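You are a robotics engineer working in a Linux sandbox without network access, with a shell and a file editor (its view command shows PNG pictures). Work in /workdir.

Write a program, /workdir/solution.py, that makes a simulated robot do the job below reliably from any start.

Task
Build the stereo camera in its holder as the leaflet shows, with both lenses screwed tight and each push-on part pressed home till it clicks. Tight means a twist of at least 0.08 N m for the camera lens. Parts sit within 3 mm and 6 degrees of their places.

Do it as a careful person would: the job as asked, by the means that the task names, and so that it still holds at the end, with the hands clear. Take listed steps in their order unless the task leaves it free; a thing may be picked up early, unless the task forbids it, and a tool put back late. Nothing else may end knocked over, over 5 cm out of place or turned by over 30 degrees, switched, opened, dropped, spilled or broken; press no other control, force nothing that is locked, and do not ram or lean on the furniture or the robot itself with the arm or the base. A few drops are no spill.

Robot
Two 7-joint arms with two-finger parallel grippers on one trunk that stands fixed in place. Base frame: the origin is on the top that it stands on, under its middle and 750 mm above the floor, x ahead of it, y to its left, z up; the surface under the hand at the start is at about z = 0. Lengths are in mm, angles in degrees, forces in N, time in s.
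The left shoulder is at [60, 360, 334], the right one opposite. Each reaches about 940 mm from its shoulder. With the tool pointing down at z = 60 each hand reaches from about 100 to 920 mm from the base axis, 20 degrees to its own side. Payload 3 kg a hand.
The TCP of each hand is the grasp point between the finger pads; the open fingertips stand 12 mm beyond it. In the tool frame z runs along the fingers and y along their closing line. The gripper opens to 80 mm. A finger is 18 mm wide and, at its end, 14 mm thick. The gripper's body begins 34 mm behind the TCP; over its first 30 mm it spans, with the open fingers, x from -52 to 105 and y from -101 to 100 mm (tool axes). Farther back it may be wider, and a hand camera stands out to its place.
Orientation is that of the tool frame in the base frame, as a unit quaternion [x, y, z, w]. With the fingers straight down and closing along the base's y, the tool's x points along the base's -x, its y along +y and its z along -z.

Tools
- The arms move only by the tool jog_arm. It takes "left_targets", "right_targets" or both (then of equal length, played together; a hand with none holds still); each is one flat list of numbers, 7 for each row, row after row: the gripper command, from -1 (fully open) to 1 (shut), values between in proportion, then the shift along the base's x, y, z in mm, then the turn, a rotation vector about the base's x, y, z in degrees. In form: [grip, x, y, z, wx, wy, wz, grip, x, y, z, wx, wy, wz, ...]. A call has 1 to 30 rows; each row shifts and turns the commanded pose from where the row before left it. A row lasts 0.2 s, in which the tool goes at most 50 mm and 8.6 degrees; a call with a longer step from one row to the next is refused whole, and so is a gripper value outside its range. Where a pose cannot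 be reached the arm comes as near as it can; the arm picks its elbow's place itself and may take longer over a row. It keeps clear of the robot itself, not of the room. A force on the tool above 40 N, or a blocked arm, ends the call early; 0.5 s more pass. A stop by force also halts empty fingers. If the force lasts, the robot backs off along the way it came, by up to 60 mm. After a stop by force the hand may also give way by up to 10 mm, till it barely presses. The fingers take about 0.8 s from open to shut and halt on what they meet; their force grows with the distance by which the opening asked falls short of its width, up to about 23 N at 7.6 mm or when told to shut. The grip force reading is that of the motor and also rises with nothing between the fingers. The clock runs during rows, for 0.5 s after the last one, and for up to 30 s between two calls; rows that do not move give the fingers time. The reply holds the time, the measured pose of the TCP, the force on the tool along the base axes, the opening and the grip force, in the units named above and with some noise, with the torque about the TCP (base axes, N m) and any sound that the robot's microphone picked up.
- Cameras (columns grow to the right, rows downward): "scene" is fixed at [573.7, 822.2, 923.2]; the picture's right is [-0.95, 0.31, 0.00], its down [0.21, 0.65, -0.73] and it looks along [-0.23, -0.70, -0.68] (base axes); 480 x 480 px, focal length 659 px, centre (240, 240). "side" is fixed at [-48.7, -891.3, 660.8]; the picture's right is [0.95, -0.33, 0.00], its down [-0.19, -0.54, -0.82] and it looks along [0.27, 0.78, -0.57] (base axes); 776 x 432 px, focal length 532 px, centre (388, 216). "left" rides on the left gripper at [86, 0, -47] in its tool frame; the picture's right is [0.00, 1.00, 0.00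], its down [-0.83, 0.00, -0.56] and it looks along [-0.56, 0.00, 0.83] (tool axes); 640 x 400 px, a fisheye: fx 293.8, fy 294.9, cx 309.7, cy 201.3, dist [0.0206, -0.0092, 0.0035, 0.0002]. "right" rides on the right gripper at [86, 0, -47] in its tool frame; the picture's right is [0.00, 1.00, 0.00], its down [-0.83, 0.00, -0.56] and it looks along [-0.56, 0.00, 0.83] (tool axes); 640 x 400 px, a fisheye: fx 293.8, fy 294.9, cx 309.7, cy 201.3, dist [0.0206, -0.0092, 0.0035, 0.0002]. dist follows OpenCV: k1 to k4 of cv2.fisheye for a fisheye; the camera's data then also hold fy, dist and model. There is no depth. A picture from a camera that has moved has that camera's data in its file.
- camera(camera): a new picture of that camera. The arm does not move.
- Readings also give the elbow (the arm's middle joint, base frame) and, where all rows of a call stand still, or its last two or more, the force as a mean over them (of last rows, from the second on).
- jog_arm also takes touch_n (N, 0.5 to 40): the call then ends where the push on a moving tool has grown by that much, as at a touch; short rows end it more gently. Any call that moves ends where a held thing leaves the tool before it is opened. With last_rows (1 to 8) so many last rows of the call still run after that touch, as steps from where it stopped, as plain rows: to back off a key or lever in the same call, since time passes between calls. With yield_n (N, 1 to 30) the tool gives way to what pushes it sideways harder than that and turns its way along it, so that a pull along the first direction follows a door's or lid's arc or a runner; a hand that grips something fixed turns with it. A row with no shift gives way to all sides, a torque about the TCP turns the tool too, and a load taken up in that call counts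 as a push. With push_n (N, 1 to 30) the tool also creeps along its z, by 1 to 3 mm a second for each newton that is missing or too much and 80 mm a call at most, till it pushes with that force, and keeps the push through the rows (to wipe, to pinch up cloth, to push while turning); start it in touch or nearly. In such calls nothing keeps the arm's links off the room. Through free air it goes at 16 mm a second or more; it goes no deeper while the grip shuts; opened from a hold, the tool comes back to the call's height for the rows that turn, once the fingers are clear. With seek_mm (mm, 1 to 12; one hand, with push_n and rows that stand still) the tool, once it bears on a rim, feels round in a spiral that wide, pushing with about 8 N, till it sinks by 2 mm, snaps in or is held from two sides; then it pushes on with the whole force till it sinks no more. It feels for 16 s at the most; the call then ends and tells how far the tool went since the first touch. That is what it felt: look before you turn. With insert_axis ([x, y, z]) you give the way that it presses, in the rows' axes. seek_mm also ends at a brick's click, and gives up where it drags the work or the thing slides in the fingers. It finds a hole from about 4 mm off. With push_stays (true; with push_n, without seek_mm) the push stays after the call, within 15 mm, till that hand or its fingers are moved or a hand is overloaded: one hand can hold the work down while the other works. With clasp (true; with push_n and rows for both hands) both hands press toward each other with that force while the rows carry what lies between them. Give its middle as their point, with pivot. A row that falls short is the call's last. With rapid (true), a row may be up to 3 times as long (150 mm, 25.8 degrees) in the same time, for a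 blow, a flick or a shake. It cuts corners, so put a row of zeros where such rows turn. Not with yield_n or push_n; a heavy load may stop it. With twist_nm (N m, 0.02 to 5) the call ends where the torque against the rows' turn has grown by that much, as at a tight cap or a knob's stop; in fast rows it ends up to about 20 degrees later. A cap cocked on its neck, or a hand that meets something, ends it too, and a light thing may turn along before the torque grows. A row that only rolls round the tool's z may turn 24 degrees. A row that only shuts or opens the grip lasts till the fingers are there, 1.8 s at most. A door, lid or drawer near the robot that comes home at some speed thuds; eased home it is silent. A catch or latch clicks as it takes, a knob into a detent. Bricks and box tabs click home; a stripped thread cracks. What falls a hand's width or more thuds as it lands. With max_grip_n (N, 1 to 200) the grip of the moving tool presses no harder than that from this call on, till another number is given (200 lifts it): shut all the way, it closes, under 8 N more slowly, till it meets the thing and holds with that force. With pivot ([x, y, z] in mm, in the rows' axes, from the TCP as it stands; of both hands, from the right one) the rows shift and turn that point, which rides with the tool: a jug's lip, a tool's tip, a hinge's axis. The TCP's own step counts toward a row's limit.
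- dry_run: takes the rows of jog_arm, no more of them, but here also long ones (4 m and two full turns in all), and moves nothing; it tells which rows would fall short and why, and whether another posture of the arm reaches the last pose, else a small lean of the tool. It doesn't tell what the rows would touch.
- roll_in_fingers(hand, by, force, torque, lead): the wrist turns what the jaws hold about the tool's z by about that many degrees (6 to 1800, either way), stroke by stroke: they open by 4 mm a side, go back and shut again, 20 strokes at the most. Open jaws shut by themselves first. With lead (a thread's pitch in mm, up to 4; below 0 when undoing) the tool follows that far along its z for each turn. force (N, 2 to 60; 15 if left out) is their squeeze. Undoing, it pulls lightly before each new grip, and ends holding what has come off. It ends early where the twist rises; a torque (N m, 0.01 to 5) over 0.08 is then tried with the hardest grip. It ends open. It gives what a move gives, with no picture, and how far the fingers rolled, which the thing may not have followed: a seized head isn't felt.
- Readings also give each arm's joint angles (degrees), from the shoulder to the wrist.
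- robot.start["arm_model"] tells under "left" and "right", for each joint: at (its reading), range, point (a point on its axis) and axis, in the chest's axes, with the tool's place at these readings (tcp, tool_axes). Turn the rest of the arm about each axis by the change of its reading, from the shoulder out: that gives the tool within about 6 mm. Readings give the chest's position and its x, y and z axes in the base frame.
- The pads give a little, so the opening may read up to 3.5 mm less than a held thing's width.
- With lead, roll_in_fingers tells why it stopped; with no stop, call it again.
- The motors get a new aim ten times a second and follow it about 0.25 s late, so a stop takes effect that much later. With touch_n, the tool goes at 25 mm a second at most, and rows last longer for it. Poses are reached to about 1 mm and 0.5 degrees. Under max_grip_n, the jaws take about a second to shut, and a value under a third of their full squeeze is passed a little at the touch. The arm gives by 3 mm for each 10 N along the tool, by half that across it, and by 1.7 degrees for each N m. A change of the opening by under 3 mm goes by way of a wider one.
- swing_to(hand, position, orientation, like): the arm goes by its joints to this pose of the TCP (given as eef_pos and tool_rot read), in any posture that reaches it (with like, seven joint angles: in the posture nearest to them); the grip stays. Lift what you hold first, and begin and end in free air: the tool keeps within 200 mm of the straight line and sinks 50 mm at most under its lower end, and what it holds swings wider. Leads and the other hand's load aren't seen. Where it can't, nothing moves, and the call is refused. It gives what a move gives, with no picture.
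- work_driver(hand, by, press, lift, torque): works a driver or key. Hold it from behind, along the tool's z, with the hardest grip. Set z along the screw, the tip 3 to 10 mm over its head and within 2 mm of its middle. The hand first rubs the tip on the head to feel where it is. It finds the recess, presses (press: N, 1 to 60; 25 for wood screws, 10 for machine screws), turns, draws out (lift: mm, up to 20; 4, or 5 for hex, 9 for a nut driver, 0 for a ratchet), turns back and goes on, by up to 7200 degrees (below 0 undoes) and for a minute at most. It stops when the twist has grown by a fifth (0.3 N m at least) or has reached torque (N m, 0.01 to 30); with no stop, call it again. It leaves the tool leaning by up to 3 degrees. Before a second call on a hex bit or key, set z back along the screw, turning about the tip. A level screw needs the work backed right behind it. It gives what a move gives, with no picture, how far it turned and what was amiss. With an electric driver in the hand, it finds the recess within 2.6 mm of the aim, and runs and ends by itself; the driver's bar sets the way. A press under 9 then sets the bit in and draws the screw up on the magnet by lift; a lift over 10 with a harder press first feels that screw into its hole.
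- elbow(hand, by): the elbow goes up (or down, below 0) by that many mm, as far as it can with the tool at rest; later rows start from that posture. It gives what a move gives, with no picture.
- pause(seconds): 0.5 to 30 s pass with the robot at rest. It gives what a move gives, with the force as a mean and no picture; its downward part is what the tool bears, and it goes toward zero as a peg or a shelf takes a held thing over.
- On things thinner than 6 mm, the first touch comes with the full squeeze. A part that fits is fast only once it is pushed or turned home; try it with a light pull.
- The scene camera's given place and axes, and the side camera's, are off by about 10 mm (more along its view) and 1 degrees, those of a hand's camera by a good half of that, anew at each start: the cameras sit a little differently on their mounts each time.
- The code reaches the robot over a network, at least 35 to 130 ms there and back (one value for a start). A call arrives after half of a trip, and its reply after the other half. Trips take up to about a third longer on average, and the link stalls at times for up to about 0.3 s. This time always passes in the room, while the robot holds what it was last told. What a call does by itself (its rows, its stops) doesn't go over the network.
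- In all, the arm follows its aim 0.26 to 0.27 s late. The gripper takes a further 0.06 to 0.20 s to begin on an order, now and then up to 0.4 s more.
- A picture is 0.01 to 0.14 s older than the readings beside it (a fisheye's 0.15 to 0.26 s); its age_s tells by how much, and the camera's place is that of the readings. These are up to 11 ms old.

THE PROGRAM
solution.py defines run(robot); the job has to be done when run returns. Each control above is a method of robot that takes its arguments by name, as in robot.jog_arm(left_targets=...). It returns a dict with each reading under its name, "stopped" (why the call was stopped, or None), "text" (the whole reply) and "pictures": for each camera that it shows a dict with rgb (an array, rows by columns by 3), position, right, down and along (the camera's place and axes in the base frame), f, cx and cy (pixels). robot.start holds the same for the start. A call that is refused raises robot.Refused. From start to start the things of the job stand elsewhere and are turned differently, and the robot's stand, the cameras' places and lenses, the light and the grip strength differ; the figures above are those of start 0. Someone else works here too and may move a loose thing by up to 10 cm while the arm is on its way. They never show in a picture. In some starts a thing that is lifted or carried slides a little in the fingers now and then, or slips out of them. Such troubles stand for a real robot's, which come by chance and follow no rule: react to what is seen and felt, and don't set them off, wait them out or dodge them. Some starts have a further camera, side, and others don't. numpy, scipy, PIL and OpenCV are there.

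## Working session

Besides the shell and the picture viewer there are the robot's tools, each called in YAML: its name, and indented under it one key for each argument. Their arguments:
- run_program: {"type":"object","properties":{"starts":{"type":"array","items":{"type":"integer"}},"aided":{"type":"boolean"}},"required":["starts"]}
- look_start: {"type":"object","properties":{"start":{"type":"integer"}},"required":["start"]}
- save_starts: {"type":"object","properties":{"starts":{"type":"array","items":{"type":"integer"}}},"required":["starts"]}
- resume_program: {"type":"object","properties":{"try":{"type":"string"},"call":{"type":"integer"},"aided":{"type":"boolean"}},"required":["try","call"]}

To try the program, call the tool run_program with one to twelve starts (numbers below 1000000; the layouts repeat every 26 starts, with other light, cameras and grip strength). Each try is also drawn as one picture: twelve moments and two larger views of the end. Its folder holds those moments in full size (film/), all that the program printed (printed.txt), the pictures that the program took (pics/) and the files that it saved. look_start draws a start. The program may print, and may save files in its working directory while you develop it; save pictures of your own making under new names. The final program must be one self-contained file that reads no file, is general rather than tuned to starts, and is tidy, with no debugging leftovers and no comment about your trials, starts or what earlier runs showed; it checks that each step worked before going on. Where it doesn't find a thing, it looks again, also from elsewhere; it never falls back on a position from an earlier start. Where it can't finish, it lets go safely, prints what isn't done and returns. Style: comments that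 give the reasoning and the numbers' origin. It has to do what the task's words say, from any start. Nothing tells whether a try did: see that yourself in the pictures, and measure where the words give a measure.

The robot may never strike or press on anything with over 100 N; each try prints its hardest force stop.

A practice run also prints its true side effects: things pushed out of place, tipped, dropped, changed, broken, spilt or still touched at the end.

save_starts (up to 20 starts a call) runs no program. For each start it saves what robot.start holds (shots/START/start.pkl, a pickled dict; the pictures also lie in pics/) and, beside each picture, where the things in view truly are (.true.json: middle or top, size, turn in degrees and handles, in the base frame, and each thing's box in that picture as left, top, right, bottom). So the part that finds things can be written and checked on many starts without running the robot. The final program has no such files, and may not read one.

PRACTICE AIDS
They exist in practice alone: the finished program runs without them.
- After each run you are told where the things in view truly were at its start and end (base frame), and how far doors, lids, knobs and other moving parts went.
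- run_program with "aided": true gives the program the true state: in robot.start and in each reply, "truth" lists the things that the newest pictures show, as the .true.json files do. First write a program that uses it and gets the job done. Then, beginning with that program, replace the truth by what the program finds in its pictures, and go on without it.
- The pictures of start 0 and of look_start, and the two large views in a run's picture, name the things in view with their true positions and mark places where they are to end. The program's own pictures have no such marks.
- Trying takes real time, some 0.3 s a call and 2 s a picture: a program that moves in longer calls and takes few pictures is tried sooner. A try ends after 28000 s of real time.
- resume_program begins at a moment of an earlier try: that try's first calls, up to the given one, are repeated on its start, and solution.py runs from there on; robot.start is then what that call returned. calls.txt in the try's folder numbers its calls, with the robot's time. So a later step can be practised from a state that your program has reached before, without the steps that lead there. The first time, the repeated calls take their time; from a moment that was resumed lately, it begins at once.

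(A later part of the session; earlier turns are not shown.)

run_program:
  starts: [246,247,248,249,250,251,252,253,254,255,256,257]

```text
start 246: the program ran to its end; ended at 1424 s after 783 calls; force stops 0; side effects: none; picture: runs/040_start246/film.png
truly, at the start (base frame, mm): heat sink middle [174.0, 531.0, 7.0], turned -56.0 degrees; image sensor middle [271.0, 430.0, 6.0], turned -98.0 degrees; lens mount middle [360.0, 440.0, 9.0], turned -87.0 degrees; image sensor middle [258.0, 519.0, 6.0], turned -66.0 degrees; lens mount middle [350.0, 545.0, 9.0], turned -89.0 degrees; tracking marker middle [424.0, -101.0, 25.0], turned -75.0 degrees; tracking marker middle [434.0, -135.0, 25.0], turned -75.0 degrees; tracking marker middle [443.0, -170.0, 25.0], turned -75.0 degrees; tracking marker middle [453.0, -205.0, 25.0], turned -75.0 degrees; processor module middle [176.0, 406.0, 10.0], turned -93.0 degrees; pattern projector middle [188.0, 473.0, 17.0], turned -68.0 degrees; camera lens middle [394.0, 10.0, 29.0], turned -75.0 degrees; camera lens middle [409.0, -48.0, 29.0], turned -75.0 degrees; camera cover middle [372.0, 249.0, 22.0], turned -90.0 degrees; lens hood middle [282.0, -31.0, 15.0], turned -103.0 degrees; work lamp middle [81.0, 49.0, 9.0], turned -121.0 degrees
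truly, at the end (base frame, mm): heat sink middle [251.0, 190.0, 39.0], turned -161.0 degrees; image sensor middle [251.0, 115.0, 26.0], turned -90.0 degrees; lens mount middle [250.0, 116.0, 40.0], turned -89.0 degrees; image sensor middle [251.0, 265.0, 26.0], turned -89.0 degrees; lens mount middle [251.0, 266.0, 40.0], turned -89.0 degrees; tracking marker middle [233.0, 312.0, 65.0], turned -30.0 degrees; tracking marker middle [233.0, 70.0, 65.0], turned -30.0 degrees; tracking marker middle [268.0, 312.0, 65.0], turned 15.0 degrees; tracking marker middle [267.0, 69.0, 65.0], turned -76.0 degrees; processor module middle [250.0, 190.0, 30.0], turned -90.0 degrees; pattern projector middle [250.0, 190.0, 49.0], turned -157.0 degrees; camera lens middle [251.0, 266.0, 61.0], turned -29.0 degrees; camera lens middle [250.0, 116.0, 61.0], turned -59.0 degrees; camera cover middle [250.0, 190.0, 42.0], turned -90.0 degrees; lens hood middle [250.0, 265.0, 71.0], turned -59.0 degrees; work lamp middle [250.0, 222.0, 66.0], turned -166.0 degrees
Trouble: the processor module is no longer where it was.
Trouble: the image sensor is no longer where it was.
The stereo camera is built.

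start 247: the program ran to its end; ended at 1504 s after 853 calls; force stops 0; side effects: none; picture: runs/040_start247/film.png
truly, at the start (base frame, mm): heat sink middle [68.0, 192.0, 7.0], turned -112.0 degrees; image sensor middle [253.0, 88.0, 6.0], turned -74.0 degrees; lens mount middle [335.0, 73.0, 9.0], turned -98.0 degrees; image sensor middle [225.0, 157.0, 6.0], turned -94.0 degrees; lens mount middle [301.0, 171.0, 9.0], turned -101.0 degrees; tracking marker middle [365.0, -477.0, 25.0], turned -103.0 degrees; tracking marker middle [357.0, -512.0, 25.0], turned -103.0 degrees; tracking marker middle [349.0, -547.0, 25.0], turned -103.0 degrees; tracking marker middle [341.0, -582.0, 25.0], turned -103.0 degrees; processor module middle [133.0, 85.0, 10.0], turned -59.0 degrees; pattern projector middle [147.0, 231.0, 17.0], turned -89.0 degrees; camera lens middle [392.0, -365.0, 29.0], turned -103.0 degrees; camera lens middle [378.0, -423.0, 29.0], turned -103.0 degrees; camera cover middle [298.0, -103.0, 22.0], turned -91.0 degrees; lens hood middle [226.0, -397.0, 15.0], turned -63.0 degrees; work lamp middle [282.0, -313.0, 9.0], turned -79.0 degrees
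truly, at the end (base frame, mm): heat sink middle [200.0, -160.0, 39.0], turned -97.0 degrees; image sensor middle [200.0, -235.0, 26.0], turned -90.0 degrees; lens mount middle [200.0, -85.0, 40.0], turned -88.0 degrees; image sensor middle [200.0, -86.0, 26.0], turned -90.0 degrees; lens mount middle [200.0, -235.0, 40.0], turned -89.0 degrees; tracking marker middle [182.0, -40.0, 65.0], turned 62.0 degrees; tracking marker middle [217.0, -40.0, 65.0], turned 47.0 degrees; tracking marker middle [183.0, -281.0, 65.0], turned 32.0 degrees; tracking marker middle [218.0, -281.0, 65.0], turned 47.0 degrees; pattern projector middle [200.0, -160.0, 49.0], turned -28.0 degrees; camera lens middle [200.0, -235.0, 61.0], turned -177.0 degrees; camera lens middle [200.0, -85.0, 61.0], turned -42.0 degrees; camera cover middle [200.0, -160.0, 42.0], turned -90.0 degrees; lens hood middle [200.0, -235.0, 71.0], turned -1.0 degrees; work lamp middle [200.0, -192.0, 65.0], turned -3.0 degrees; lens hood middle [200.0, -85.0, 71.0], turned 18.0 degrees
Trouble: the image sensor is no longer where it was.
The stereo camera is built.

start 248: the program ran to its end; ended at 1289 s after 689 calls; force stops 0; side effects: none; picture: runs/040_start248/film.png
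truly, at the start (base frame, mm): heat sink middle [226.0, 334.0, 7.0], turned -81.0 degrees; image sensor middle [242.0, 198.0, 6.0], turned -78.0 degrees; lens mount middle [368.0, 226.0, 9.0], turned -79.0 degrees; image sensor middle [244.0, 266.0, 6.0], turned -70.0 degrees; lens mount middle [379.0, 345.0, 9.0], turned -89.0 degrees; tracking marker middle [387.0, -324.0, 25.0], turned -104.0 degrees; tracking marker middle [379.0, -359.0, 25.0], turned -104.0 degrees; tracking marker middle [370.0, -394.0, 25.0], turned -104.0 degrees; tracking marker middle [362.0, -429.0, 25.0], turned -104.0 degrees; processor module middle [163.0, 226.0, 10.0], turned -108.0 degrees; pattern projector middle [336.0, 400.0, 17.0], turned -115.0 degrees; camera lens middle [414.0, -213.0, 29.0], turned -104.0 degrees; camera lens middle [400.0, -271.0, 29.0], turned -104.0 degrees; camera cover middle [376.0, 36.0, 22.0], turned -91.0 degrees; lens hood middle [280.0, -252.0, 15.0], turned -101.0 degrees; work lamp middle [161.0, -235.0, 9.0], turned -104.0 degrees
truly, at the end (base frame, mm): heat sink middle [249.0, -10.0, 39.0], turned 159.0 degrees; image sensor middle [250.0, -84.0, 26.0], turned -90.0 degrees; lens mount middle [250.0, -85.0, 40.0], turned -89.0 degrees; image sensor middle [250.0, 66.0, 26.0], turned 89.0 degrees; lens mount middle [250.0, 66.0, 40.0], turned -89.0 degrees; tracking marker middle [233.0, 112.0, 65.0], turned -74.0 degrees; tracking marker middle [266.0, 112.0, 65.0], turned -119.0 degrees; tracking marker middle [232.0, -130.0, 65.0], turned -104.0 degrees; tracking marker middle [266.0, -131.0, 65.0], turned -119.0 degrees; processor module middle [250.0, -9.0, 30.0], turned -90.0 degrees; pattern projector middle [250.0, -9.0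, 49.0], turned 166.0 degrees; camera lens middle [250.0, -85.0, 61.0], turned -103.0 degrees; camera lens middle [250.0, 66.0, 61.0], turned -103.0 degrees; camera cover middle [250.0, -9.0, 42.0], turned -90.0 degrees; lens hood middle [250.0, 66.0, 71.0], turned -86.0 degrees; work lamp middle [250.0, -41.0, 65.0], turned -60.0 degrees
Trouble: the pattern projector is no longer where it was.
Trouble: the part slipped out of the right hand.
The stereo camera is built.

start 249: the program ran to its end; ended at 1211 s after 725 calls; force stops 0; side effects: none; picture: runs/040_start249/film.png
truly, at the start (base frame, mm): heat sink middle [216.0, 221.0, 7.0], turned -89.0 degrees; image sensor middle [174.0, 100.0, 6.0], turned -91.0 degrees; lens mount middle [385.0, 121.0, 9.0], turned -87.0 degrees; image sensor middle [276.0, 261.0, 6.0], turned -123.0 degrees; lens mount middle [400.0, 234.0, 9.0], turned -91.0 degrees; tracking marker middle [406.0, -408.0, 25.0], turned -71.0 degrees; tracking marker middle [418.0, -442.0, 25.0], turned -71.0 degrees; tracking marker middle [430.0, -476.0, 25.0], turned -71.0 degrees; tracking marker middle [442.0, -510.0, 25.0], turned -71.0 degrees; processor module middle [90.0, 38.0, 10.0], turned -77.0 degrees; pattern projector middle [107.0, 234.0, 17.0], turned -93.0 degrees; camera lens middle [368.0, -299.0, 29.0], turned -71.0 degrees; camera lens middle [388.0, -356.0, 29.0], turned -71.0 degrees; camera cover middle [352.0, -53.0, 22.0], turned -90.0 degrees; lens hood middle [264.0, -359.0, 15.0], turned -88.0 degrees; work lamp middle [150.0, -243.0, 9.0], turned -95.0 degrees
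truly, at the end (base frame, mm): heat sink middle [250.0, -111.0, 39.0], turned -45.0 degrees; image sensor middle [250.0, -35.0, 26.0], turned -90.0 degrees; lens mount middle [250.0, -35.0, 40.0], turned -90.0 degrees; image sensor middle [249.0, -185.0, 26.0], turned -90.0 degrees; lens mount middle [250.0, -186.0, 40.0], turned -90.0 degrees; tracking marker middle [232.0, -231.0, 65.0], turned -131.0 degrees; tracking marker middle [267.0, -231.0, 65.0], turned 79.0 degrees; tracking marker middle [266.0, 11.0, 65.0], turned -11.0 degrees; tracking marker middle [233.0, 10.0, 65.0], turned 49.0 degrees; processor module middle [250.0, -110.0, 30.0], turned -90.0 degrees; pattern projector middle [250.0, -110.0, 49.0], turned -63.0 degrees; camera lens middle [250.0, -186.0, 61.0], turned -87.0 degrees; camera lens middle [250.0, -35.0, 61.0], turned 4.0 degrees; camera cover middle [250.0, -110.0, 42.0], turned -90.0 degrees; lens hood middle [250.0, -185.0, 71.0], turned -28.0 degrees; work lamp middle [250.0, -79.0, 66.0], turned -51.0 degrees
The stereo camera is built.

start 250: the program ran to its end; ended at 1338 s after 756 calls; force stops 0; side effects: none; picture: runs/040_start250/film.png
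truly, at the start (base frame, mm): heat sink middle [198.0, 213.0, 7.0], turned -62.0 degrees; image sensor middle [221.0, 108.0, 6.0], turned -98.0 degrees; lens mount middle [366.0, 129.0, 9.0], turned -93.0 degrees; image sensor middle [297.0, 157.0, 6.0], turned -102.0 degrees; lens mount middle [379.0, 194.0, 9.0], turned -67.0 degrees; tracking marker middle [420.0, -414.0, 25.0], turned -80.0 degrees; tracking marker middle [426.0, -450.0, 25.0], turned -80.0 degrees; tracking marker middle [432.0, -485.0, 25.0], turned -80.0 degrees; tracking marker middle [438.0, -521.0, 25.0], turned -80.0 degrees; processor module middle [136.0, 94.0, 10.0], turned -66.0 degrees; pattern projector middle [131.0, 217.0, 17.0], turned -86.0 degrees; camera lens middle [400.0, -301.0, 29.0], turned -80.0 degrees; camera lens middle [410.0, -360.0, 29.0], turned -80.0 degrees; camera cover middle [369.0, -69.0, 22.0], turned -99.0 degrees; lens hood middle [322.0, -302.0, 15.0], turned -116.0 degrees; work lamp middle [146.0, -238.0, 9.0], turned -110.0 degrees
truly, at the end (base frame, mm): heat sink middle [250.0, -109.0, 39.0], turned -2.0 degrees; image sensor middle [250.0, -35.0, 26.0], turned -90.0 degrees; lens mount middle [250.0, -185.0, 40.0], turned -89.0 degrees; image sensor middle [250.0, -185.0, 26.0], turned -90.0 degrees; lens mount middle [251.0, -35.0, 40.0], turned -90.0 degrees; tracking marker middle [233.0, -230.0, 65.0], turned -125.0 degrees; tracking marker middle [267.0, 11.0, 65.0], turned -35.0 degrees; tracking marker middle [267.0, -230.0, 65.0], turned 55.0 degrees; tracking marker middle [234.0, 11.0, 65.0], turned 85.0 degrees; processor module middle [250.0, -110.0, 30.0], turned -90.0 degrees; pattern projector middle [250.0, -110.0, 49.0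], turned -95.0 degrees; camera lens middle [250.0, -185.0, 61.0], turned -94.0 degrees; camera lens middle [251.0, -35.0, 61.0], turned 11.0 degrees; camera cover middle [250.0, -110.0, 42.0], turned -90.0 degrees; lens hood middle [250.0, -185.0, 71.0], turned -160.0 degrees; work lamp middle [250.0, -142.0, 65.0], turned -63.0 degrees
Trouble: the part slipped out of the right hand.
Trouble: the lens mount is no longer where it was.
The stereo camera is built.

start 251: the program ran to its end; ended at 1455 s after 896 calls; force stops 0; side effects: none; picture: runs/040_start251/film.png
truly, at the start (base frame, mm): heat sink middle [51.0, 185.0, 7.0], turned -98.0 degrees; image sensor middle [135.0, 123.0, 6.0], turned -120.0 degrees; lens mount middle [368.0, 91.0, 9.0], turned -86.0 degrees; image sensor middle [209.0, 81.0, 6.0], turned -109.0 degrees; lens mount middle [313.0, 162.0, 9.0], turned -101.0 degrees; tracking marker middle [356.0, -472.0, 25.0], turned -107.0 degrees; tracking marker middle [345.0, -506.0, 25.0], turned -107.0 degrees; tracking marker middle [334.0, -540.0, 25.0], turned -107.0 degrees; tracking marker middle [323.0, -575.0, 25.0], turned -107.0 degrees; processor module middle [91.0, -11.0, 10.0], turned -70.0 degrees; pattern projector middle [189.0, 158.0, 17.0], turned -71.0 degrees; camera lens middle [390.0, -362.0, 29.0], turned -107.0 degrees; camera lens middle [372.0, -419.0, 29.0], turned -107.0 degrees; camera cover middle [306.0, -95.0, 22.0], turned -89.0 degrees; lens hood middle [254.0, -400.0, 15.0], turned -100.0 degrees; work lamp middle [173.0, -358.0, 9.0], turned -88.0 degrees
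truly, at the end (base frame, mm): heat sink middle [199.0, -160.0, 39.0], turned -101.0 degrees; lens mount middle [200.0, -85.0, 40.0], turned -91.0 degrees; image sensor middle [200.0, -235.0, 26.0], turned -90.0 degrees; lens mount middle [200.0, -235.0, 40.0], turned -89.0 degrees; tracking marker middle [216.0, -39.0, 65.0], turned 43.0 degrees; tracking marker middle [182.0, -39.0, 65.0], turned 58.0 degrees; tracking marker middle [183.0, -280.0, 65.0], turned 28.0 degrees; tracking marker middle [218.0, -280.0, 65.0], turned 43.0 degrees; pattern projector middle [200.0, -160.0, 49.0], turned -56.0 degrees; camera lens middle [200.0, -235.0, 61.0], turned 179.0 degrees; camera lens middle [200.0, -85.0, 61.0], turned -47.0 degrees; camera cover middle [200.0, -160.0, 42.0], turned -90.0 degrees; lens hood middle [200.0, -235.0, 71.0], turned -55.0 degrees; work lamp middle [200.0, -192.0, 65.0], turned 32.0 degrees; lens hood middle [199.0, -85.0, 71.0], turned 16.0 degrees; work lamp middle [199.0, -128.0, 66.0], turned 31.0 degrees
The stereo camera is built.

start 252: the program ran to its end; ended at 1244 s after 729 calls; force stops 0; side effects: none; picture: runs/040_start252/film.png
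truly, at the start (base frame, mm): heat sink middle [187.0, 204.0, 7.0], turned -84.0 degrees; image sensor middle [272.0, 102.0, 6.0], turned -97.0 degrees; lens mount middle [357.0, 120.0, 9.0], turned -106.0 degrees; image sensor middle [288.0, 204.0, 6.0], turned -124.0 degrees; lens mount middle [360.0, 239.0, 9.0], turned -89.0 degrees; tracking marker middle [399.0, -399.0, 25.0], turned -97.0 degrees; tracking marker middle [394.0, -435.0, 25.0], turned -97.0 degrees; tracking marker middle [390.0, -471.0, 25.0], turned -97.0 degrees; tracking marker middle [386.0, -507.0, 25.0], turned -97.0 degrees; processor module middle [173.0, 133.0, 10.0], turned -80.0 degrees; pattern projector middle [116.0, 221.0, 17.0], turned -118.0 degrees; camera lens middle [413.0, -285.0, 29.0], turned -97.0 degrees; camera lens middle [406.0, -345.0, 29.0], turned -97.0 degrees; camera cover middle [371.0, -56.0, 22.0], turned -85.0 degrees; lens hood middle [291.0, -339.0, 15.0], turned -77.0 degrees; work lamp middle [188.0, -340.0, 9.0], turned -74.0 degrees
truly, at the end (base frame, mm): heat sink middle [251.0, -110.0, 39.0], turned -38.0 degrees; image sensor middle [250.0, -35.0, 26.0], turned -90.0 degrees; lens mount middle [251.0, -35.0, 40.0], turned -90.0 degrees; image sensor middle [250.0, -185.0, 26.0], turned -90.0 degrees; lens mount middle [251.0, -185.0, 40.0], turned -89.0 degrees; tracking marker middle [234.0, -231.0, 65.0], turned -142.0 degrees; tracking marker middle [267.0, 11.0, 65.0], turned -53.0 degrees; tracking marker middle [233.0, 11.0, 65.0], turned 68.0 degrees; tracking marker middle [267.0, -231.0, 65.0], turned -37.0 degrees; processor module middle [251.0, -110.0, 30.0], turned -90.0 degrees; pattern projector middle [251.0, -110.0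, 49.0], turned -118.0 degrees; camera lens middle [251.0, -185.0, 61.0], turned -111.0 degrees; camera lens middle [251.0, -35.0, 61.0], turned -67.0 degrees; camera cover middle [251.0, -110.0, 42.0], turned -90.0 degrees; lens hood middle [250.0, -185.0, 71.0], turned -76.0 degrees; work lamp middle [250.0, -79.0, 66.0], turned -30.0 degrees
Trouble: the processor module is no longer where it was.
Trouble: the part slipped out of the left hand.
The stereo camera is built.

start 253: the program ran to its end; ended at 1148 s after 643 calls; force stops 0; side effects: none; picture: runs/040_start253/film.png
truly, at the start (base frame, mm): heat sink middle [139.0, 226.0, 7.0], turned -86.0 degrees; image sensor middle [281.0, 204.0, 6.0], turned -90.0 degrees; lens mount middle [347.0, 220.0, 9.0], turned -93.0 degrees; image sensor middle [302.0, 329.0, 6.0], turned -74.0 degrees; lens mount middle [374.0, 280.0, 9.0], turned -94.0 degrees; tracking marker middle [388.0, -318.0, 25.0], turned -85.0 degrees; tracking marker middle [391.0, -354.0, 25.0], turned -85.0 degrees; tracking marker middle [394.0, -390.0, 25.0], turned -85.0 degrees; tracking marker middle [398.0, -426.0, 25.0], turned -85.0 degrees; processor module middle [207.0, 235.0, 10.0], turned -111.0 degrees; pattern projector middle [294.0, 265.0, 17.0], turned -106.0 degrees; camera lens middle [378.0, -204.0, 29.0], turned -85.0 degrees; camera lens middle [384.0, -264.0, 29.0], turned -85.0 degrees; camera cover middle [363.0, 13.0, 22.0], turned -94.0 degrees; lens hood middle [279.0, -231.0, 15.0], turned -70.0 degrees; work lamp middle [300.0, -288.0, 9.0], turned -71.0 degrees
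truly, at the end (base frame, mm): heat sink middle [250.0, -10.0, 39.0], turned 124.0 degrees; image sensor middle [249.0, -85.0, 26.0], turned -89.0 degrees; lens mount middle [249.0, 65.0, 40.0], turned -90.0 degrees; image sensor middle [250.0, 65.0, 26.0], turned -90.0 degrees; lens mount middle [250.0, -85.0, 40.0], turned -89.0 degrees; tracking marker middle [233.0, -131.0, 65.0], turned -115.0 degrees; tracking marker middle [267.0, -131.0, 65.0], turned -70.0 degrees; tracking marker middle [266.0, 111.0, 65.0], turned 20.0 degrees; tracking marker middle [232.0, 110.0, 65.0], turned 80.0 degrees; processor module middle [250.0, -10.0, 30.0], turned -90.0 degrees; pattern projector middle [250.0, -10.0, 49.0], turned -136.0 degrees; camera lens middle [250.0, -85.0, 61.0], turned -84.0 degrees; camera lens middle [249.0, 65.0, 61.0], turned -84.0 degrees; camera cover middle [250.0, -10.0, 42.0], turned -90.0 degrees; lens hood middle [250.0, -85.0, 71.0], turned -54.0 degrees; work lamp middle [250.0, -42.0, 65.0], turned -56.0 degrees
Trouble: the right arm doesn't reach where it has to go.
The stereo camera is built.

start 254: the program ran to its end; ended at 1099 s after 670 calls; force stops 0; side effects: none; picture: runs/040_start254/film.png
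truly, at the start (base frame, mm): heat sink middle [93.0, 208.0, 7.0], turned -112.0 degrees; image sensor middle [260.0, 246.0, 6.0], turned -87.0 degrees; lens mount middle [372.0, 228.0, 9.0], turned -84.0 degrees; image sensor middle [301.0, 328.0, 6.0], turned -102.0 degrees; lens mount middle [386.0, 341.0, 9.0], turned -95.0 degrees; tracking marker middle [430.0, -289.0, 25.0], turned -82.0 degrees; tracking marker middle [435.0, -325.0, 25.0], turned -82.0 degrees; tracking marker middle [440.0, -361.0, 25.0], turned -82.0 degrees; tracking marker middle [445.0, -396.0, 25.0], turned -82.0 degrees; processor module middle [177.0, 258.0, 10.0], turned -111.0 degrees; pattern projector middle [227.0, 350.0, 17.0], turned -78.0 degrees; camera lens middle [415.0, -175.0, 29.0], turned -82.0 degrees; camera lens middle [423.0, -235.0, 29.0], turned -82.0 degrees; camera cover middle [378.0, 36.0, 22.0], turned -100.0 degrees; lens hood middle [312.0, -255.0, 15.0], turned -101.0 degrees; work lamp middle [103.0, -238.0, 9.0], turned -73.0 degrees
truly, at the end (base frame, mm): heat sink middle [250.0, -9.0, 39.0], turned -83.0 degrees; image sensor middle [250.0, 65.0, 26.0], turned -89.0 degrees; lens mount middle [250.0, -85.0, 40.0], turned -90.0 degrees; image sensor middle [250.0, -85.0, 26.0], turned -90.0 degrees; lens mount middle [250.0, 66.0, 40.0], turned -90.0 degrees; tracking marker middle [234.0, -130.0, 65.0], turned -127.0 degrees; tracking marker middle [268.0, -130.0, 65.0], turned -67.0 degrees; tracking marker middle [232.0, 112.0, 65.0], turned 53.0 degrees; tracking marker middle [266.0, 112.0, 65.0], turned -53.0 degrees; processor module middle [250.0, -9.0, 30.0], turned -90.0 degrees; pattern projector middle [250.0, -9.0, 49.0],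 turned -122.0 degrees; camera lens middle [250.0, 66.0, 61.0], turned -82.0 degrees; camera lens middle [250.0, -85.0, 61.0], turned -82.0 degrees; camera cover middle [250.0, -9.0, 42.0], turned -90.0 degrees; lens hood middle [250.0, -84.0, 71.0], turned -85.0 degrees; work lamp middle [250.0, -41.0, 65.0], turned -88.0 degrees
The stereo camera is built.

start 255: the program ran to its end; ended at 1259 s after 733 calls; force stops 0; side effects: none; picture: runs/040_start255/film.png
truly, at the start (base frame, mm): heat sink middle [263.0, 566.0, 7.0], turned -83.0 degrees; image sensor middle [252.0, 412.0, 6.0], turned -91.0 degrees; lens mount middle [353.0, 435.0, 9.0], turned -87.0 degrees; image sensor middle [260.0, 496.0, 6.0], turned -86.0 degrees; lens mount middle [364.0, 516.0, 9.0], turned -68.0 degrees; tracking marker middle [387.0, -122.0, 25.0], turned -95.0 degrees; tracking marker middle [383.0, -158.0, 25.0], turned -95.0 degrees; tracking marker middle [380.0, -194.0, 25.0], turned -95.0 degrees; tracking marker middle [377.0, -230.0, 25.0], turned -95.0 degrees; processor module middle [186.0, 434.0, 10.0], turned -112.0 degrees; pattern projector middle [124.0, 504.0, 17.0], turned -81.0 degrees; camera lens middle [397.0, -8.0, 29.0], turned -95.0 degrees; camera lens middle [391.0, -67.0, 29.0], turned -95.0 degrees; camera cover middle [351.0, 245.0, 22.0], turned -92.0 degrees; lens hood middle [169.0, 15.0, 15.0], turned -72.0 degrees; work lamp middle [293.0, -64.0, 9.0], turned -97.0 degrees
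truly, at the end (base frame, mm): heat sink middle [250.0, 190.0, 39.0], turned 173.0 degrees; image sensor middle [251.0, 115.0, 26.0], turned -90.0 degrees; lens mount middle [251.0, 115.0, 40.0], turned -89.0 degrees; image sensor middle [250.0, 266.0, 26.0], turned -90.0 degrees; lens mount middle [250.0, 266.0, 40.0], turned -88.0 degrees; tracking marker middle [233.0, 311.0, 65.0], turned -66.0 degrees; tracking marker middle [267.0, 311.0, 65.0], turned -140.0 degrees; tracking marker middle [234.0, 69.0, 65.0], turned -80.0 degrees; tracking marker middle [267.0, 70.0, 65.0], turned -80.0 degrees; processor module middle [250.0, 191.0, 30.0], turned -90.0 degrees; pattern projector middle [250.0, 191.0, 49.0], turned 175.0 degrees; camera lens middle [250.0, 266.0, 61.0], turned -32.0 degrees; camera lens middle [251.0, 115.0, 61.0], turned -63.0 degrees; camera cover middle [250.0, 191.0, 42.0], turned -90.0 degrees; lens hood middle [250.0, 116.0, 71.0], turned -43.0 degrees; work lamp middle [250.0, 159.0, 66.0], turned -96.0 degrees
The stereo camera is built.

start 256: the program ran to its end; ended at 1321 s after 846 calls; force stops 0; side effects: none; picture: runs/040_start256/film.png
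truly, at the start (base frame, mm): heat sink middle [136.0, 192.0, 7.0], turned -118.0 degrees; image sensor middle [262.0, 110.0, 6.0], turned -68.0 degrees; lens mount middle [419.0, 122.0, 9.0], turned -103.0 degrees; image sensor middle [250.0, 195.0, 6.0], turned -92.0 degrees; lens mount middle [405.0, 202.0, 9.0], turned -75.0 degrees; tracking marker middle [420.0, -403.0, 25.0], turned -84.0 degrees; tracking marker middle [424.0, -439.0, 25.0], turned -84.0 degrees; tracking marker middle [428.0, -475.0, 25.0], turned -84.0 degrees; tracking marker middle [431.0, -510.0, 25.0], turned -84.0 degrees; processor module middle [148.0, 26.0, 10.0], turned -103.0 degrees; pattern projector middle [151.0, 245.0, 17.0], turned -126.0 degrees; camera lens middle [409.0, -289.0, 29.0], turned -84.0 degrees; camera lens middle [415.0, -348.0, 29.0], turned -84.0 degrees; camera cover middle [381.0, -55.0, 22.0], turned -96.0 degrees; lens hood middle [283.0, -350.0, 15.0], turned -73.0 degrees; work lamp middle [165.0, -289.0, 9.0], turned -91.0 degrees
truly, at the end (base frame, mm): heat sink middle [249.0, -110.0, 39.0], turned -103.0 degrees; image sensor middle [250.0, -185.0, 26.0], turned -90.0 degrees; lens mount middle [249.0, -35.0, 40.0], turned -90.0 degrees; image sensor middle [250.0, -34.0, 26.0], turned -90.0 degrees; lens mount middle [250.0, -185.0, 40.0], turned -89.0 degrees; tracking marker middle [233.0, -231.0, 65.0], turned -129.0 degrees; tracking marker middle [266.0, -230.0, 65.0], turned 81.0 degrees; tracking marker middle [266.0, 11.0, 65.0], turned -24.0 degrees; tracking marker middle [232.0, 12.0, 65.0], turned 51.0 degrees; processor module middle [250.0, -110.0, 30.0], turned -90.0 degrees; pattern projector middle [250.0, -110.0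, 49.0], turned -23.0 degrees; camera lens middle [250.0, -185.0, 61.0], turned -98.0 degrees; camera lens middle [249.0, -35.0, 61.0], turned 6.0 degrees; camera cover middle [250.0, -110.0, 42.0], turned -90.0 degrees; lens hood middle [249.0, -185.0, 71.0], turned -73.0 degrees; work lamp middle [249.0, -78.0, 66.0], turned -16.0 degrees
Trouble: the pattern projector is no longer where it was.
Trouble: no hand can bring the work lamp to its seat.
Trouble: no hand can bring the work lamp to its seat.
The stereo camera is built.

start 257: the program ran to its end; ended at 1107 s after 612 calls; force stops 0; side effects: none; picture: runs/040_start257/film.png
truly, at the start (base frame, mm): heat sink middle [213.0, 316.0, 7.0], turned -124.0 degrees; image sensor middle [288.0, 246.0, 6.0], turned -93.0 degrees; lens mount middle [360.0, 237.0, 9.0], turned -67.0 degrees; image sensor middle [291.0, 314.0, 6.0], turned -100.0 degrees; lens mount middle [257.0, 375.0, 9.0], turned -91.0 degrees; tracking marker middle [373.0, -297.0, 25.0], turned -92.0 degrees; tracking marker middle [372.0, -333.0, 25.0], turned -92.0 degrees; tracking marker middle [371.0, -369.0, 25.0], turned -92.0 degrees; tracking marker middle [370.0, -405.0, 25.0], turned -92.0 degrees; processor module middle [187.0, 204.0, 10.0], turned -89.0 degrees; pattern projector middle [201.0, 410.0, 17.0], turned -83.0 degrees; camera lens middle [377.0, -182.0, 29.0], turned -92.0 degrees; camera lens middle [375.0, -242.0, 29.0], turned -92.0 degrees; camera cover middle [349.0, 35.0, 22.0], turned -93.0 degrees; lens hood middle [289.0, -227.0, 15.0], turned -101.0 degrees; work lamp middle [112.0, -128.0, 9.0], turned -108.0 degrees
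truly, at the end (base frame, mm): image sensor middle [251.0, 65.0, 26.0], turned -90.0 degrees; lens mount middle [251.0, 65.0, 40.0], turned -88.0 degrees; lens mount middle [251.0, -85.0, 40.0], turned -90.0 degrees; tracking marker middle [233.0, 112.0, 65.0], turned -62.0 degrees; tracking marker middle [268.0, 111.0, 65.0], turned -138.0 degrees; tracking marker middle [233.0, -130.0, 65.0], turned 43.0 degrees; tracking marker middle [267.0, -131.0, 65.0], turned -107.0 degrees; pattern projector middle [250.0, -10.0, 49.0], turned -144.0 degrees; camera lens middle [251.0, -85.0, 61.0], turned -92.0 degrees; camera lens middle [251.0, 65.0, 61.0], turned -89.0 degrees; camera cover middle [250.0, -10.0, 42.0], turned -90.0 degrees; lens hood middle [250.0, -85.0, 71.0], turned -86.0 degrees; work lamp middle [250.0, 22.0, 65.0], turned -153.0 degrees; lens hood middle [250.0, 65.0, 71.0], turned -84.0 degrees; work lamp middle [250.0, -42.0, 65.0], turned -4.0 degrees
Trouble: the lens mount is no longer where it was.
The stereo camera is built.
```

```bash
cd /workdir; ls runs/040_start246 runs/040_start246/film; ls runs/040_start246/pics | tail -4; python - <<'EOF'
import cv2,glob,numpy as np
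ims=[]
for s in range(246,258):
    f=sorted(glob.glob(f'runs/040_start{s}/film/*.png'))
    im=cv2.imread(f'runs/040_start{s}/film.png'); print(s,im.shape,[x.split('/')[-1] for x in f[-3:]],cv2.imread(f[-1]).shape)
EOF
```

```text
runs/040_start246:
calls.txt
film
film.png
pics
printed.txt
solution.py

runs/040_start246/film:
00_0s.png
01_35s.png
02_87s.png
03_145s.png
04_222s.png
05_320s.png
06_495s.png
07_678s.png
08_888s.png
09_1051s.png
10_1232s.png
11_1424s.png
829_left.json
829_left.png
838_left.json
838_left.png
246 (1000, 1280, 3) ['09_1051s.png', '10_1232s.png', '11_1424s.png'] (400, 640, 3)
247 (1000, 1280, 3) ['09_1045s.png', '10_1293s.png', '11_1504s.png'] (400, 640, 3)
248 (1000, 1280, 3) ['09_959s.png', '10_1129s.png', '11_1289s.png'] (400, 640, 3)
249 (1000, 1280, 3) ['09_912s.png', '10_1069s.png', '11_1211s.png'] (400, 640, 3)
250 (1000, 1280, 3) ['09_990s.png', '10_1165s.png', '11_1338s.png'] (400, 640, 3)
251 (1000, 1280, 3) ['09_1102s.png', '10_1290s.png', '11_1455s.png'] (400, 640, 3)
252 (1000, 1280, 3) ['09_949s.png', '10_1118s.png', '11_1244s.png'] (400, 640, 3)
253 (1000, 1280, 3) ['09_855s.png', '10_1005s.png', '11_1148s.png'] (400, 640, 3)
254 (1000, 1280, 3) ['09_835s.png', '10_977s.png', '11_1099s.png'] (400, 640, 3)
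255 (1000, 1280, 3) ['09_963s.png', '10_1125s.png', '11_1259s.png'] (400, 640, 3)
256 (1000, 1280, 3) ['09_978s.png', '10_1145s.png', '11_1321s.png'] (400, 640, 3)
257 (1000, 1280, 3) ['09_870s.png', '10_969s.png', '11_1107s.png'] (400, 640, 3)
```

View /workdir/runs/040_start256/film.png

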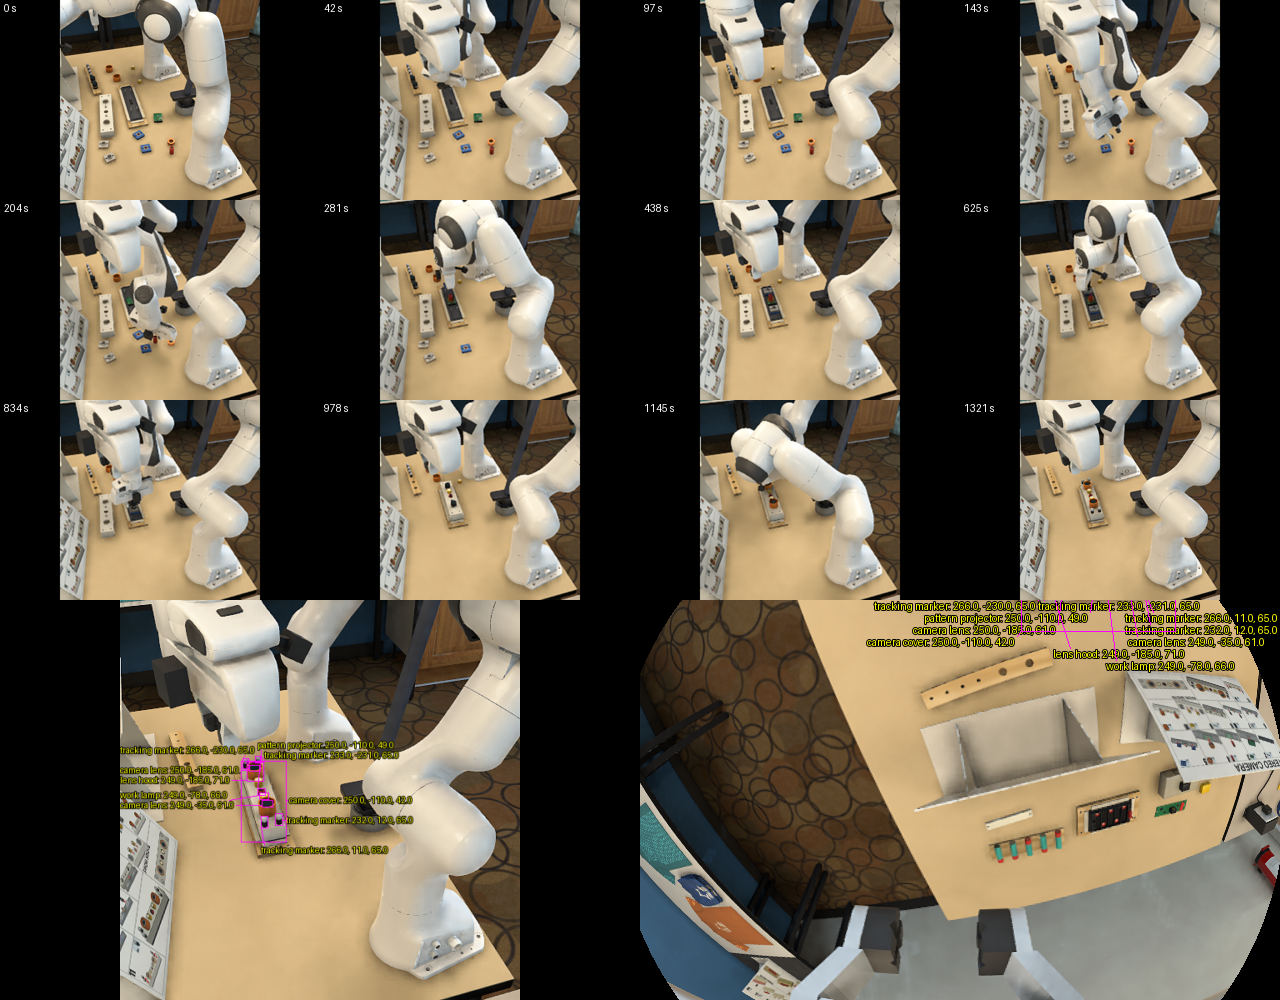

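```bash
cd /workdir && cat > dev/ends.py <<'EOF'
import cv2,glob,numpy as np,sys
ims=[]
for d in sys.argv[1:]:
    f=sorted(glob.glob(d+'/pics/*.png'),key=lambda x:int(x.split('/')[-1].split('_')[0]))[-1]
    im=cv2.resize(cv2.imread(f)[::-1,::-1],(512,320),interpolation=cv2.INTER_AREA); cv2.putText(im,d.split('start')[-1],(200,312),0,.7,(0,255,0),2); ims.append(im)
while len(ims)%3: ims.append(0*ims[0])
cv2.imwrite('v/m.png',np.vstack([np.hstack(ims[i:i+3]) for i in range(0,len(ims),3)]))
EOF
python dev/ends.py runs/040_start2*; cat dev/calls.py; grep -n . runs/040_start256/printed.txt; head -5 runs/040_start256/calls.txt
```

```text
import sys,os,re
d=sys.argv[1]; a=int(sys.argv[2]); b=int(sys.argv[3])
pics=sorted([f for f in os.listdir(d+'/pics') if f.endswith('.png') and not f.startswith('000')],key=lambda f:int(f.split('_')[0]))
import json
k=0; out=[]; last=None
for l in open(d+'/calls.txt'):
    p=l.split()
    if not p[0].isdigit(): continue
    n=int(p[0]); name=p[3]
    if name=='camera':
        j=json.load(open(d+'/pics/'+pics[k][:-3]+'json')); name='\n%s@%s %s %s'%(n,p[1],pics[k],[int(v) for v in j['position']]); k+=1
    else: name=name[0]
    if a<=n<=b: out.append(name)
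print(' '.join(out))
1:Trouble: the pattern projector is no longer where it was.
2:Trouble: no hand can bring the work lamp to its seat.
3:Trouble: no hand can bring the work lamp to its seat.
4:The stereo camera is built.
1 1.0 s jog_arm
2 2.2 s jog_arm
3 4.5 s jog_arm
4 10.1 s jog_arm
5 10.2 s camera
```

View /workdir/v/m.png

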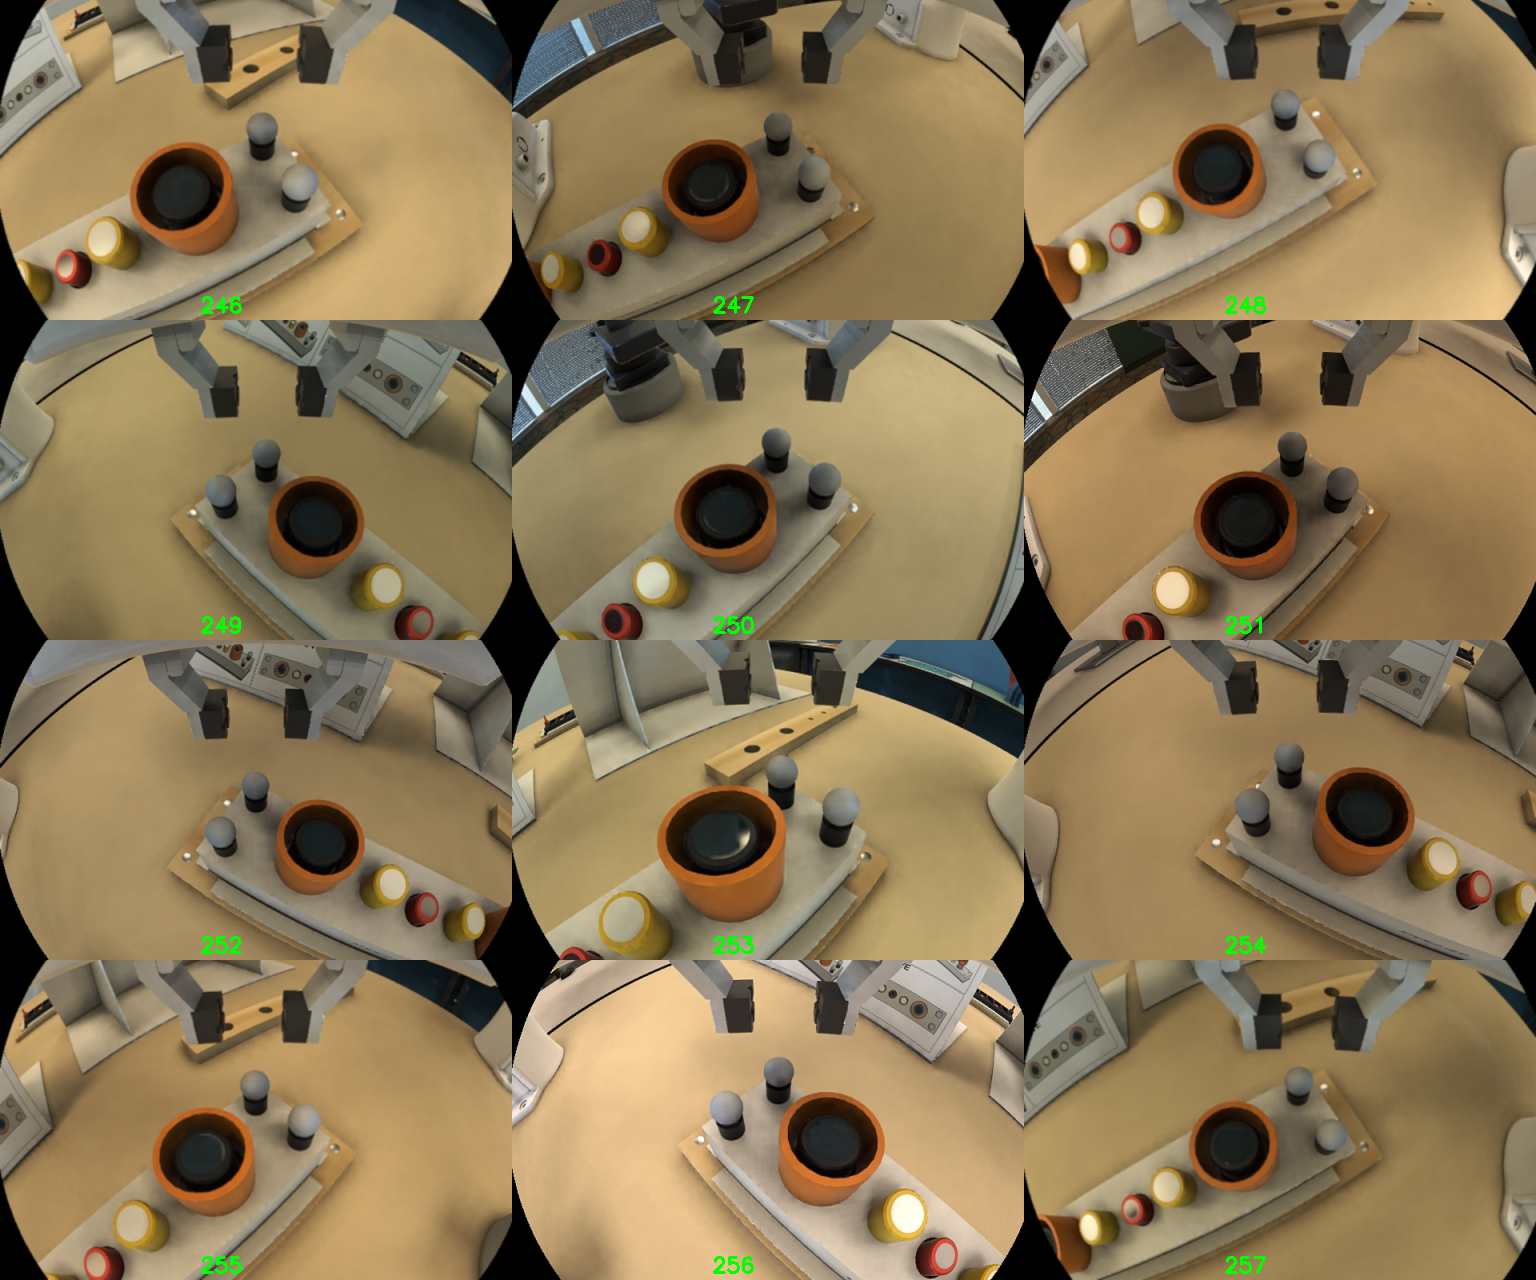

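```bash
cd /workdir && python dev/calls.py runs/040_start256 480 720 | cut -c1-200
```

```text
j j 
482@872.8 531_left.png [249, -23, 149] j j d d d d d d d d d d d d d d d d d d d j 
505@893.4 555_right.png [153, -422, 159] j j j 
509@898.0 559_right.png [153, -424, 112] d j 
512@905.6 562_right.png [237, -159, 196] j j j j j j j j j j j 
524@917.9 574_right.png [237, -161, 212] j d d d d d d d d d d d d d d d j j j 
544@932.6 595_left.png [285, 469, 396] j 
546@935.6 597_left.png [396, 279, 397] j 
548@937.9 599_left.png [285, 90, 396] j j 
551@946.8 602_right.png [282, -473, 396] j 
553@949.9 604_right.png [393, -277, 397] j 
555@952.3 606_right.png [282, -89, 396] j d d d d d d d d d d d d d d d j j j 
575@967.6 626_left.png [285, 470, 395] j 
577@970.6 628_left.png [396, 279, 396] j 
579@973.0 630_left.png [284, 87, 398] j s j 
583@983.2 635_right.png [285, -468, 397] j 
585@986.2 637_right.png [392, -280, 397] j 
587@988.6 639_right.png [285, -88, 396] j d d d d d d d d d d d j j 
602@1009.4 654_left.png [271, -289, 65] j j j j j 
608@1015.5 660_left.png [270, -288, 21] d j 
611@1019.1 663_left.png [278, 25, 106] j j j j j j j j j j j 
623@1032.4 676_left.png [275, 23, 123] j j d d d j j 
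631@1049.4 684_left.png [261, -268, 111] j j j j 
636@1055.2 689_left.png [261, -267, 68] d j 
639@1058.1 692_left.png [227, -101, 172] j j j j j j j j j j 
650@1070.3 703_left.png [226, -102, 169] j j s d d d j 
658@1087.3 712_right.png [242, -439, 134] j j j j 
663@1093.2 717_right.png [240, -437, 90] d j 
666@1098.1 720_right.png [213, -95, 194] j j j j j j j j j 
676@1108.8 730_right.png [212, -93, 192] j d d d d d j j 
685@1131.1 739_left.png [393, -308, 79] j j j j j 
691@1138.1 745_left.png [394, -308, 32] d j 
694@1141.6 748_left.png [283, -147, 105] j j 
697@1143.5 751_left.png [282, -146, 94] j j j j j j j j j 
707@1153.5 762_left.png [280, -147, 117] j j s d d d d d d d d d d
```

```bash
cd /workdir && python - <<'EOF'
import cv2,numpy as np
d='runs/040_start256/pics/'
ims=[cv2.imread(d+f+'.png')[::-1,::-1] for f in ('604_right','637_right','654_left','663_left')]
cv2.imwrite('v/m.png',np.vstack([np.hstack(ims[:2]),np.hstack(ims[2:])]))
EOF
cat src/60_routes.py
```

```text
# ---------------------------------------------------------------------------------------------
# Where an arm can put its hand, and how it gets there
# ---------------------------------------------------------------------------------------------

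HEADROOM = 22.0             # over everything; a part can slide that far down in the fingers and still be held

# Shapes for a way's inner corners: their distance from the shoulder, their swing to the front, their most tip.
BENDS = list(itertools.product(((300, 900), (250, 900), (210, 900), (250, 330)), (0, 12, 25, 45), (90, 25)))


def strain(hand, tool):
    """How awkward a pose is for the arm: 0 if easy, infinite if out of reach.

    From the arm's model: the wrist lies 207 mm behind the TCP and 88 mm off the tool's axis. Upper arm
    and forearm are 327 and 393 mm long, and the elbow's range lets them span 212 to 719 mm. The last
    joint turns from -209 to 119 degrees.
    """
    wrist = tool[:3, 3] - 207 * tool[:3, 2]
    sight = hand.shoulder - wrist
    axial = sight @ tool[:3, 2]
    radial = math.sqrt(max(0.0, sight @ sight - axial ** 2)) - 88
    span, twist = math.hypot(radial, axial), hand.side * hand.polar(tool)[3]
    if not (205 < span < 710 and -200 < twist < 112):
        return math.inf
    cost = max(0, 245 - span) / 10 + max(0, span - 660) / 15 + max(0, twist - 75, -165 - twist) / 15 + abs(twist) / 150
    # A wrist bent backward rolls over, and the forearm's fork then stands out toward the leaflets.
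    forearm = math.acos((393 ** 2 + span ** 2 - 327 ** 2) / (2 * 393 * span))
    bend = math.degrees(math.atan2(radial, -axial) - forearm) - 12
    cost += max(0, -5 - bend) / 5
    if wrist[1] * hand.side < 0:        # across the middle the arm has to pass in front of the camera pole
        cost += max(0, 170 - hand.shoulder[0] + sight[0] * hand.shoulder[1] / sight[1]) / 8
    for mishap in hand.mishaps:
        cost += 4 * math.exp(-(apart(tool, mishap) / 30) ** 2 - (np.linalg.norm(turn_between(tool, mishap)) / 40) ** 2)
    return cost


def crowding(points):
    """The like for a hand, given by the points of its skin, that comes near a column."""
    x, y = points[:, 0] - COLUMNS[0, 0], abs(points[:, 1]) - COLUMNS[0, 1]
    gap = math.sqrt((x * x + y * y).min()) - COLUMN_RADIUS
    return math.inf if gap < -6 else max(0, 15 - gap) / 5 + max(0, -gap)


def moving_points(hand, load):
    """The skin of a hand, as wide as it is or is about to be, and of its load; in the tool frame."""
    points = hand_points(round(max(hand.opening, 40 * (1 - hand.command))))
    if load:
        points = np.vstack([points, carry(load.held, np.vstack([load.kind.shape.points, load.kind.shape.span()]))])
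    return points


def route(hand, start, goal, relief, points, bends=BENDS[:1] * 2):
    """Poses from start to goal that take these points round the arm's own column and over everything."""
    corners = [hand.polar(start), hand.polar(goal)]
    # Near its column an arm can take few poses, so it turns and tips the hand farther out.
    if abs(corners[1] - corners[0])[[1, 3, 4]].max() > 12 or abs(corners[1][2] - corners[0][2]) > 100:
        corners[1:1] = [np.array([np.clip(distance, *ring), bearing - np.clip(bearing / 2, -forward, forward), z, yaw,
                                  np.clip(tip, -most_tip, most_tip)])
                        for (distance, bearing, z, yaw, tip), (ring, forward, most_tip) in zip(corners, bends)]
    stations, lengths = [corners[0]], [0.0]
    for first, last in zip(corners, corners[1:]):
        length = (abs(last - first) * (1, max(first[0], last[0]) / 57.3, 1, 4, 4)).max()
        count = max(math.ceil(length / 50), len(corners) == 2)
        stations += list(np.linspace(first, last, 1 + count)[1:])
        lengths += list(np.linspace(lengths[-1], lengths[-1] + length, 1 + count)[1:])
    stations, needed = np.array(stations), np.zeros(len(stations))
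    for k, share in itertools.product(range(len(stations) - 1), (0.0, 0.25, 0.5, 0.75)):
        tool = hand.from_polar(*stations[k] + share * (stations[k + 1] - stations[k]))
        # A stance may be close beside something tall, so the margin to the sides narrows toward both ends.
        gone = lengths[k] + share * (lengths[k + 1] - lengths[k])
        rise = relief.rise(carry(tool, points), MARGINS[0] + min(gone, lengths[-1] - gone) / 8)
        needed[k:k + 2] = np.maximum(needed[k:k + 2], tool[2, 3] + rise + HEADROOM)
    # One rise and one descent, with no dips between them.
    z = np.maximum(stations[:, 2], needed)
    stations[:, 2] = np.minimum(np.maximum.accumulate(z), np.maximum.accumulate(z[::-1])[::-1])
    return [hand.from_polar(*s) for s in stations] + [goal]


def low_routes(hand, start, goal, relief, points):
    """Ways for a load, the plainest last. Round the camera pole and the leaflets is better than high over them."""
    @functools.cache
    def priced(*bends):
        way = route(hand, start, goal, relief, points, bends)
        heights = [tool[2, 3] for tool in way]
        awkward = max(strain(hand, tool) + crowding(carry(tool, points)) for tool in way[1:-1])
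        return max(heights) + np.mean(heights) + 4 * min(awkward, 100) + sum(map(BENDS.index, bends)) / 2, way

    plain_cost, plain = priced(BENDS[0], BENDS[0])
    if max(tool[2, 3] for tool in plain) < max(start[2, 3], goal[2, 3]) + 50:
        return [plain]
    # Like bends at both ends first; then each end by itself.
    first = min(BENDS, key=lambda bend: priced(bend, bend)[0])
    last = min(BENDS, key=lambda bend: priced(first, bend)[0])
    found = sorted((priced(bend, last) for bend in BENDS), key=lambda option: option[0])
    return [way for cost, way in found[:3] if cost < plain_cost] + [plain]


def joint_routes(hand, goal, relief, points):
    """Ways to a posture, as lists of postures so close together that the robot's path between them is plain.
    The joints that turn the arm, lift it, bend it and turn the wrist may each go early or late.
    Only ways that stay over everything are given, the highest first."""
    start, found = hand.joints, []
    progress = np.linspace(0, 1, 2 + int(abs(goal - start).max() / 12))[1:, None]
    for pace in itertools.product((1, 2, 0.5), repeat=4):       # 1 is even, 2 is done by half way, 0.5 begins then
        speed = np.take(pace, (0, 1, 0, 2, 3, 3, 3))
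        way = start + (goal - start) * np.clip(np.where(speed < 1, 2 * progress - 1, speed * progress), 0, 1)
        skins = [carry(hand.tool_at(joints), points) for joints in way]
        heights = [-relief.rise(skin_there, MARGINS[-1]) for skin_there in skins]
        if min(heights) > 10 and max(map(crowding, skins[1:] or skins)) < math.inf:
            found.append((np.minimum(heights, 200).mean() + min(*heights, 200), list(way)))
    return [way for _, way in sorted(found, key=lambda option: -option[0])]
```

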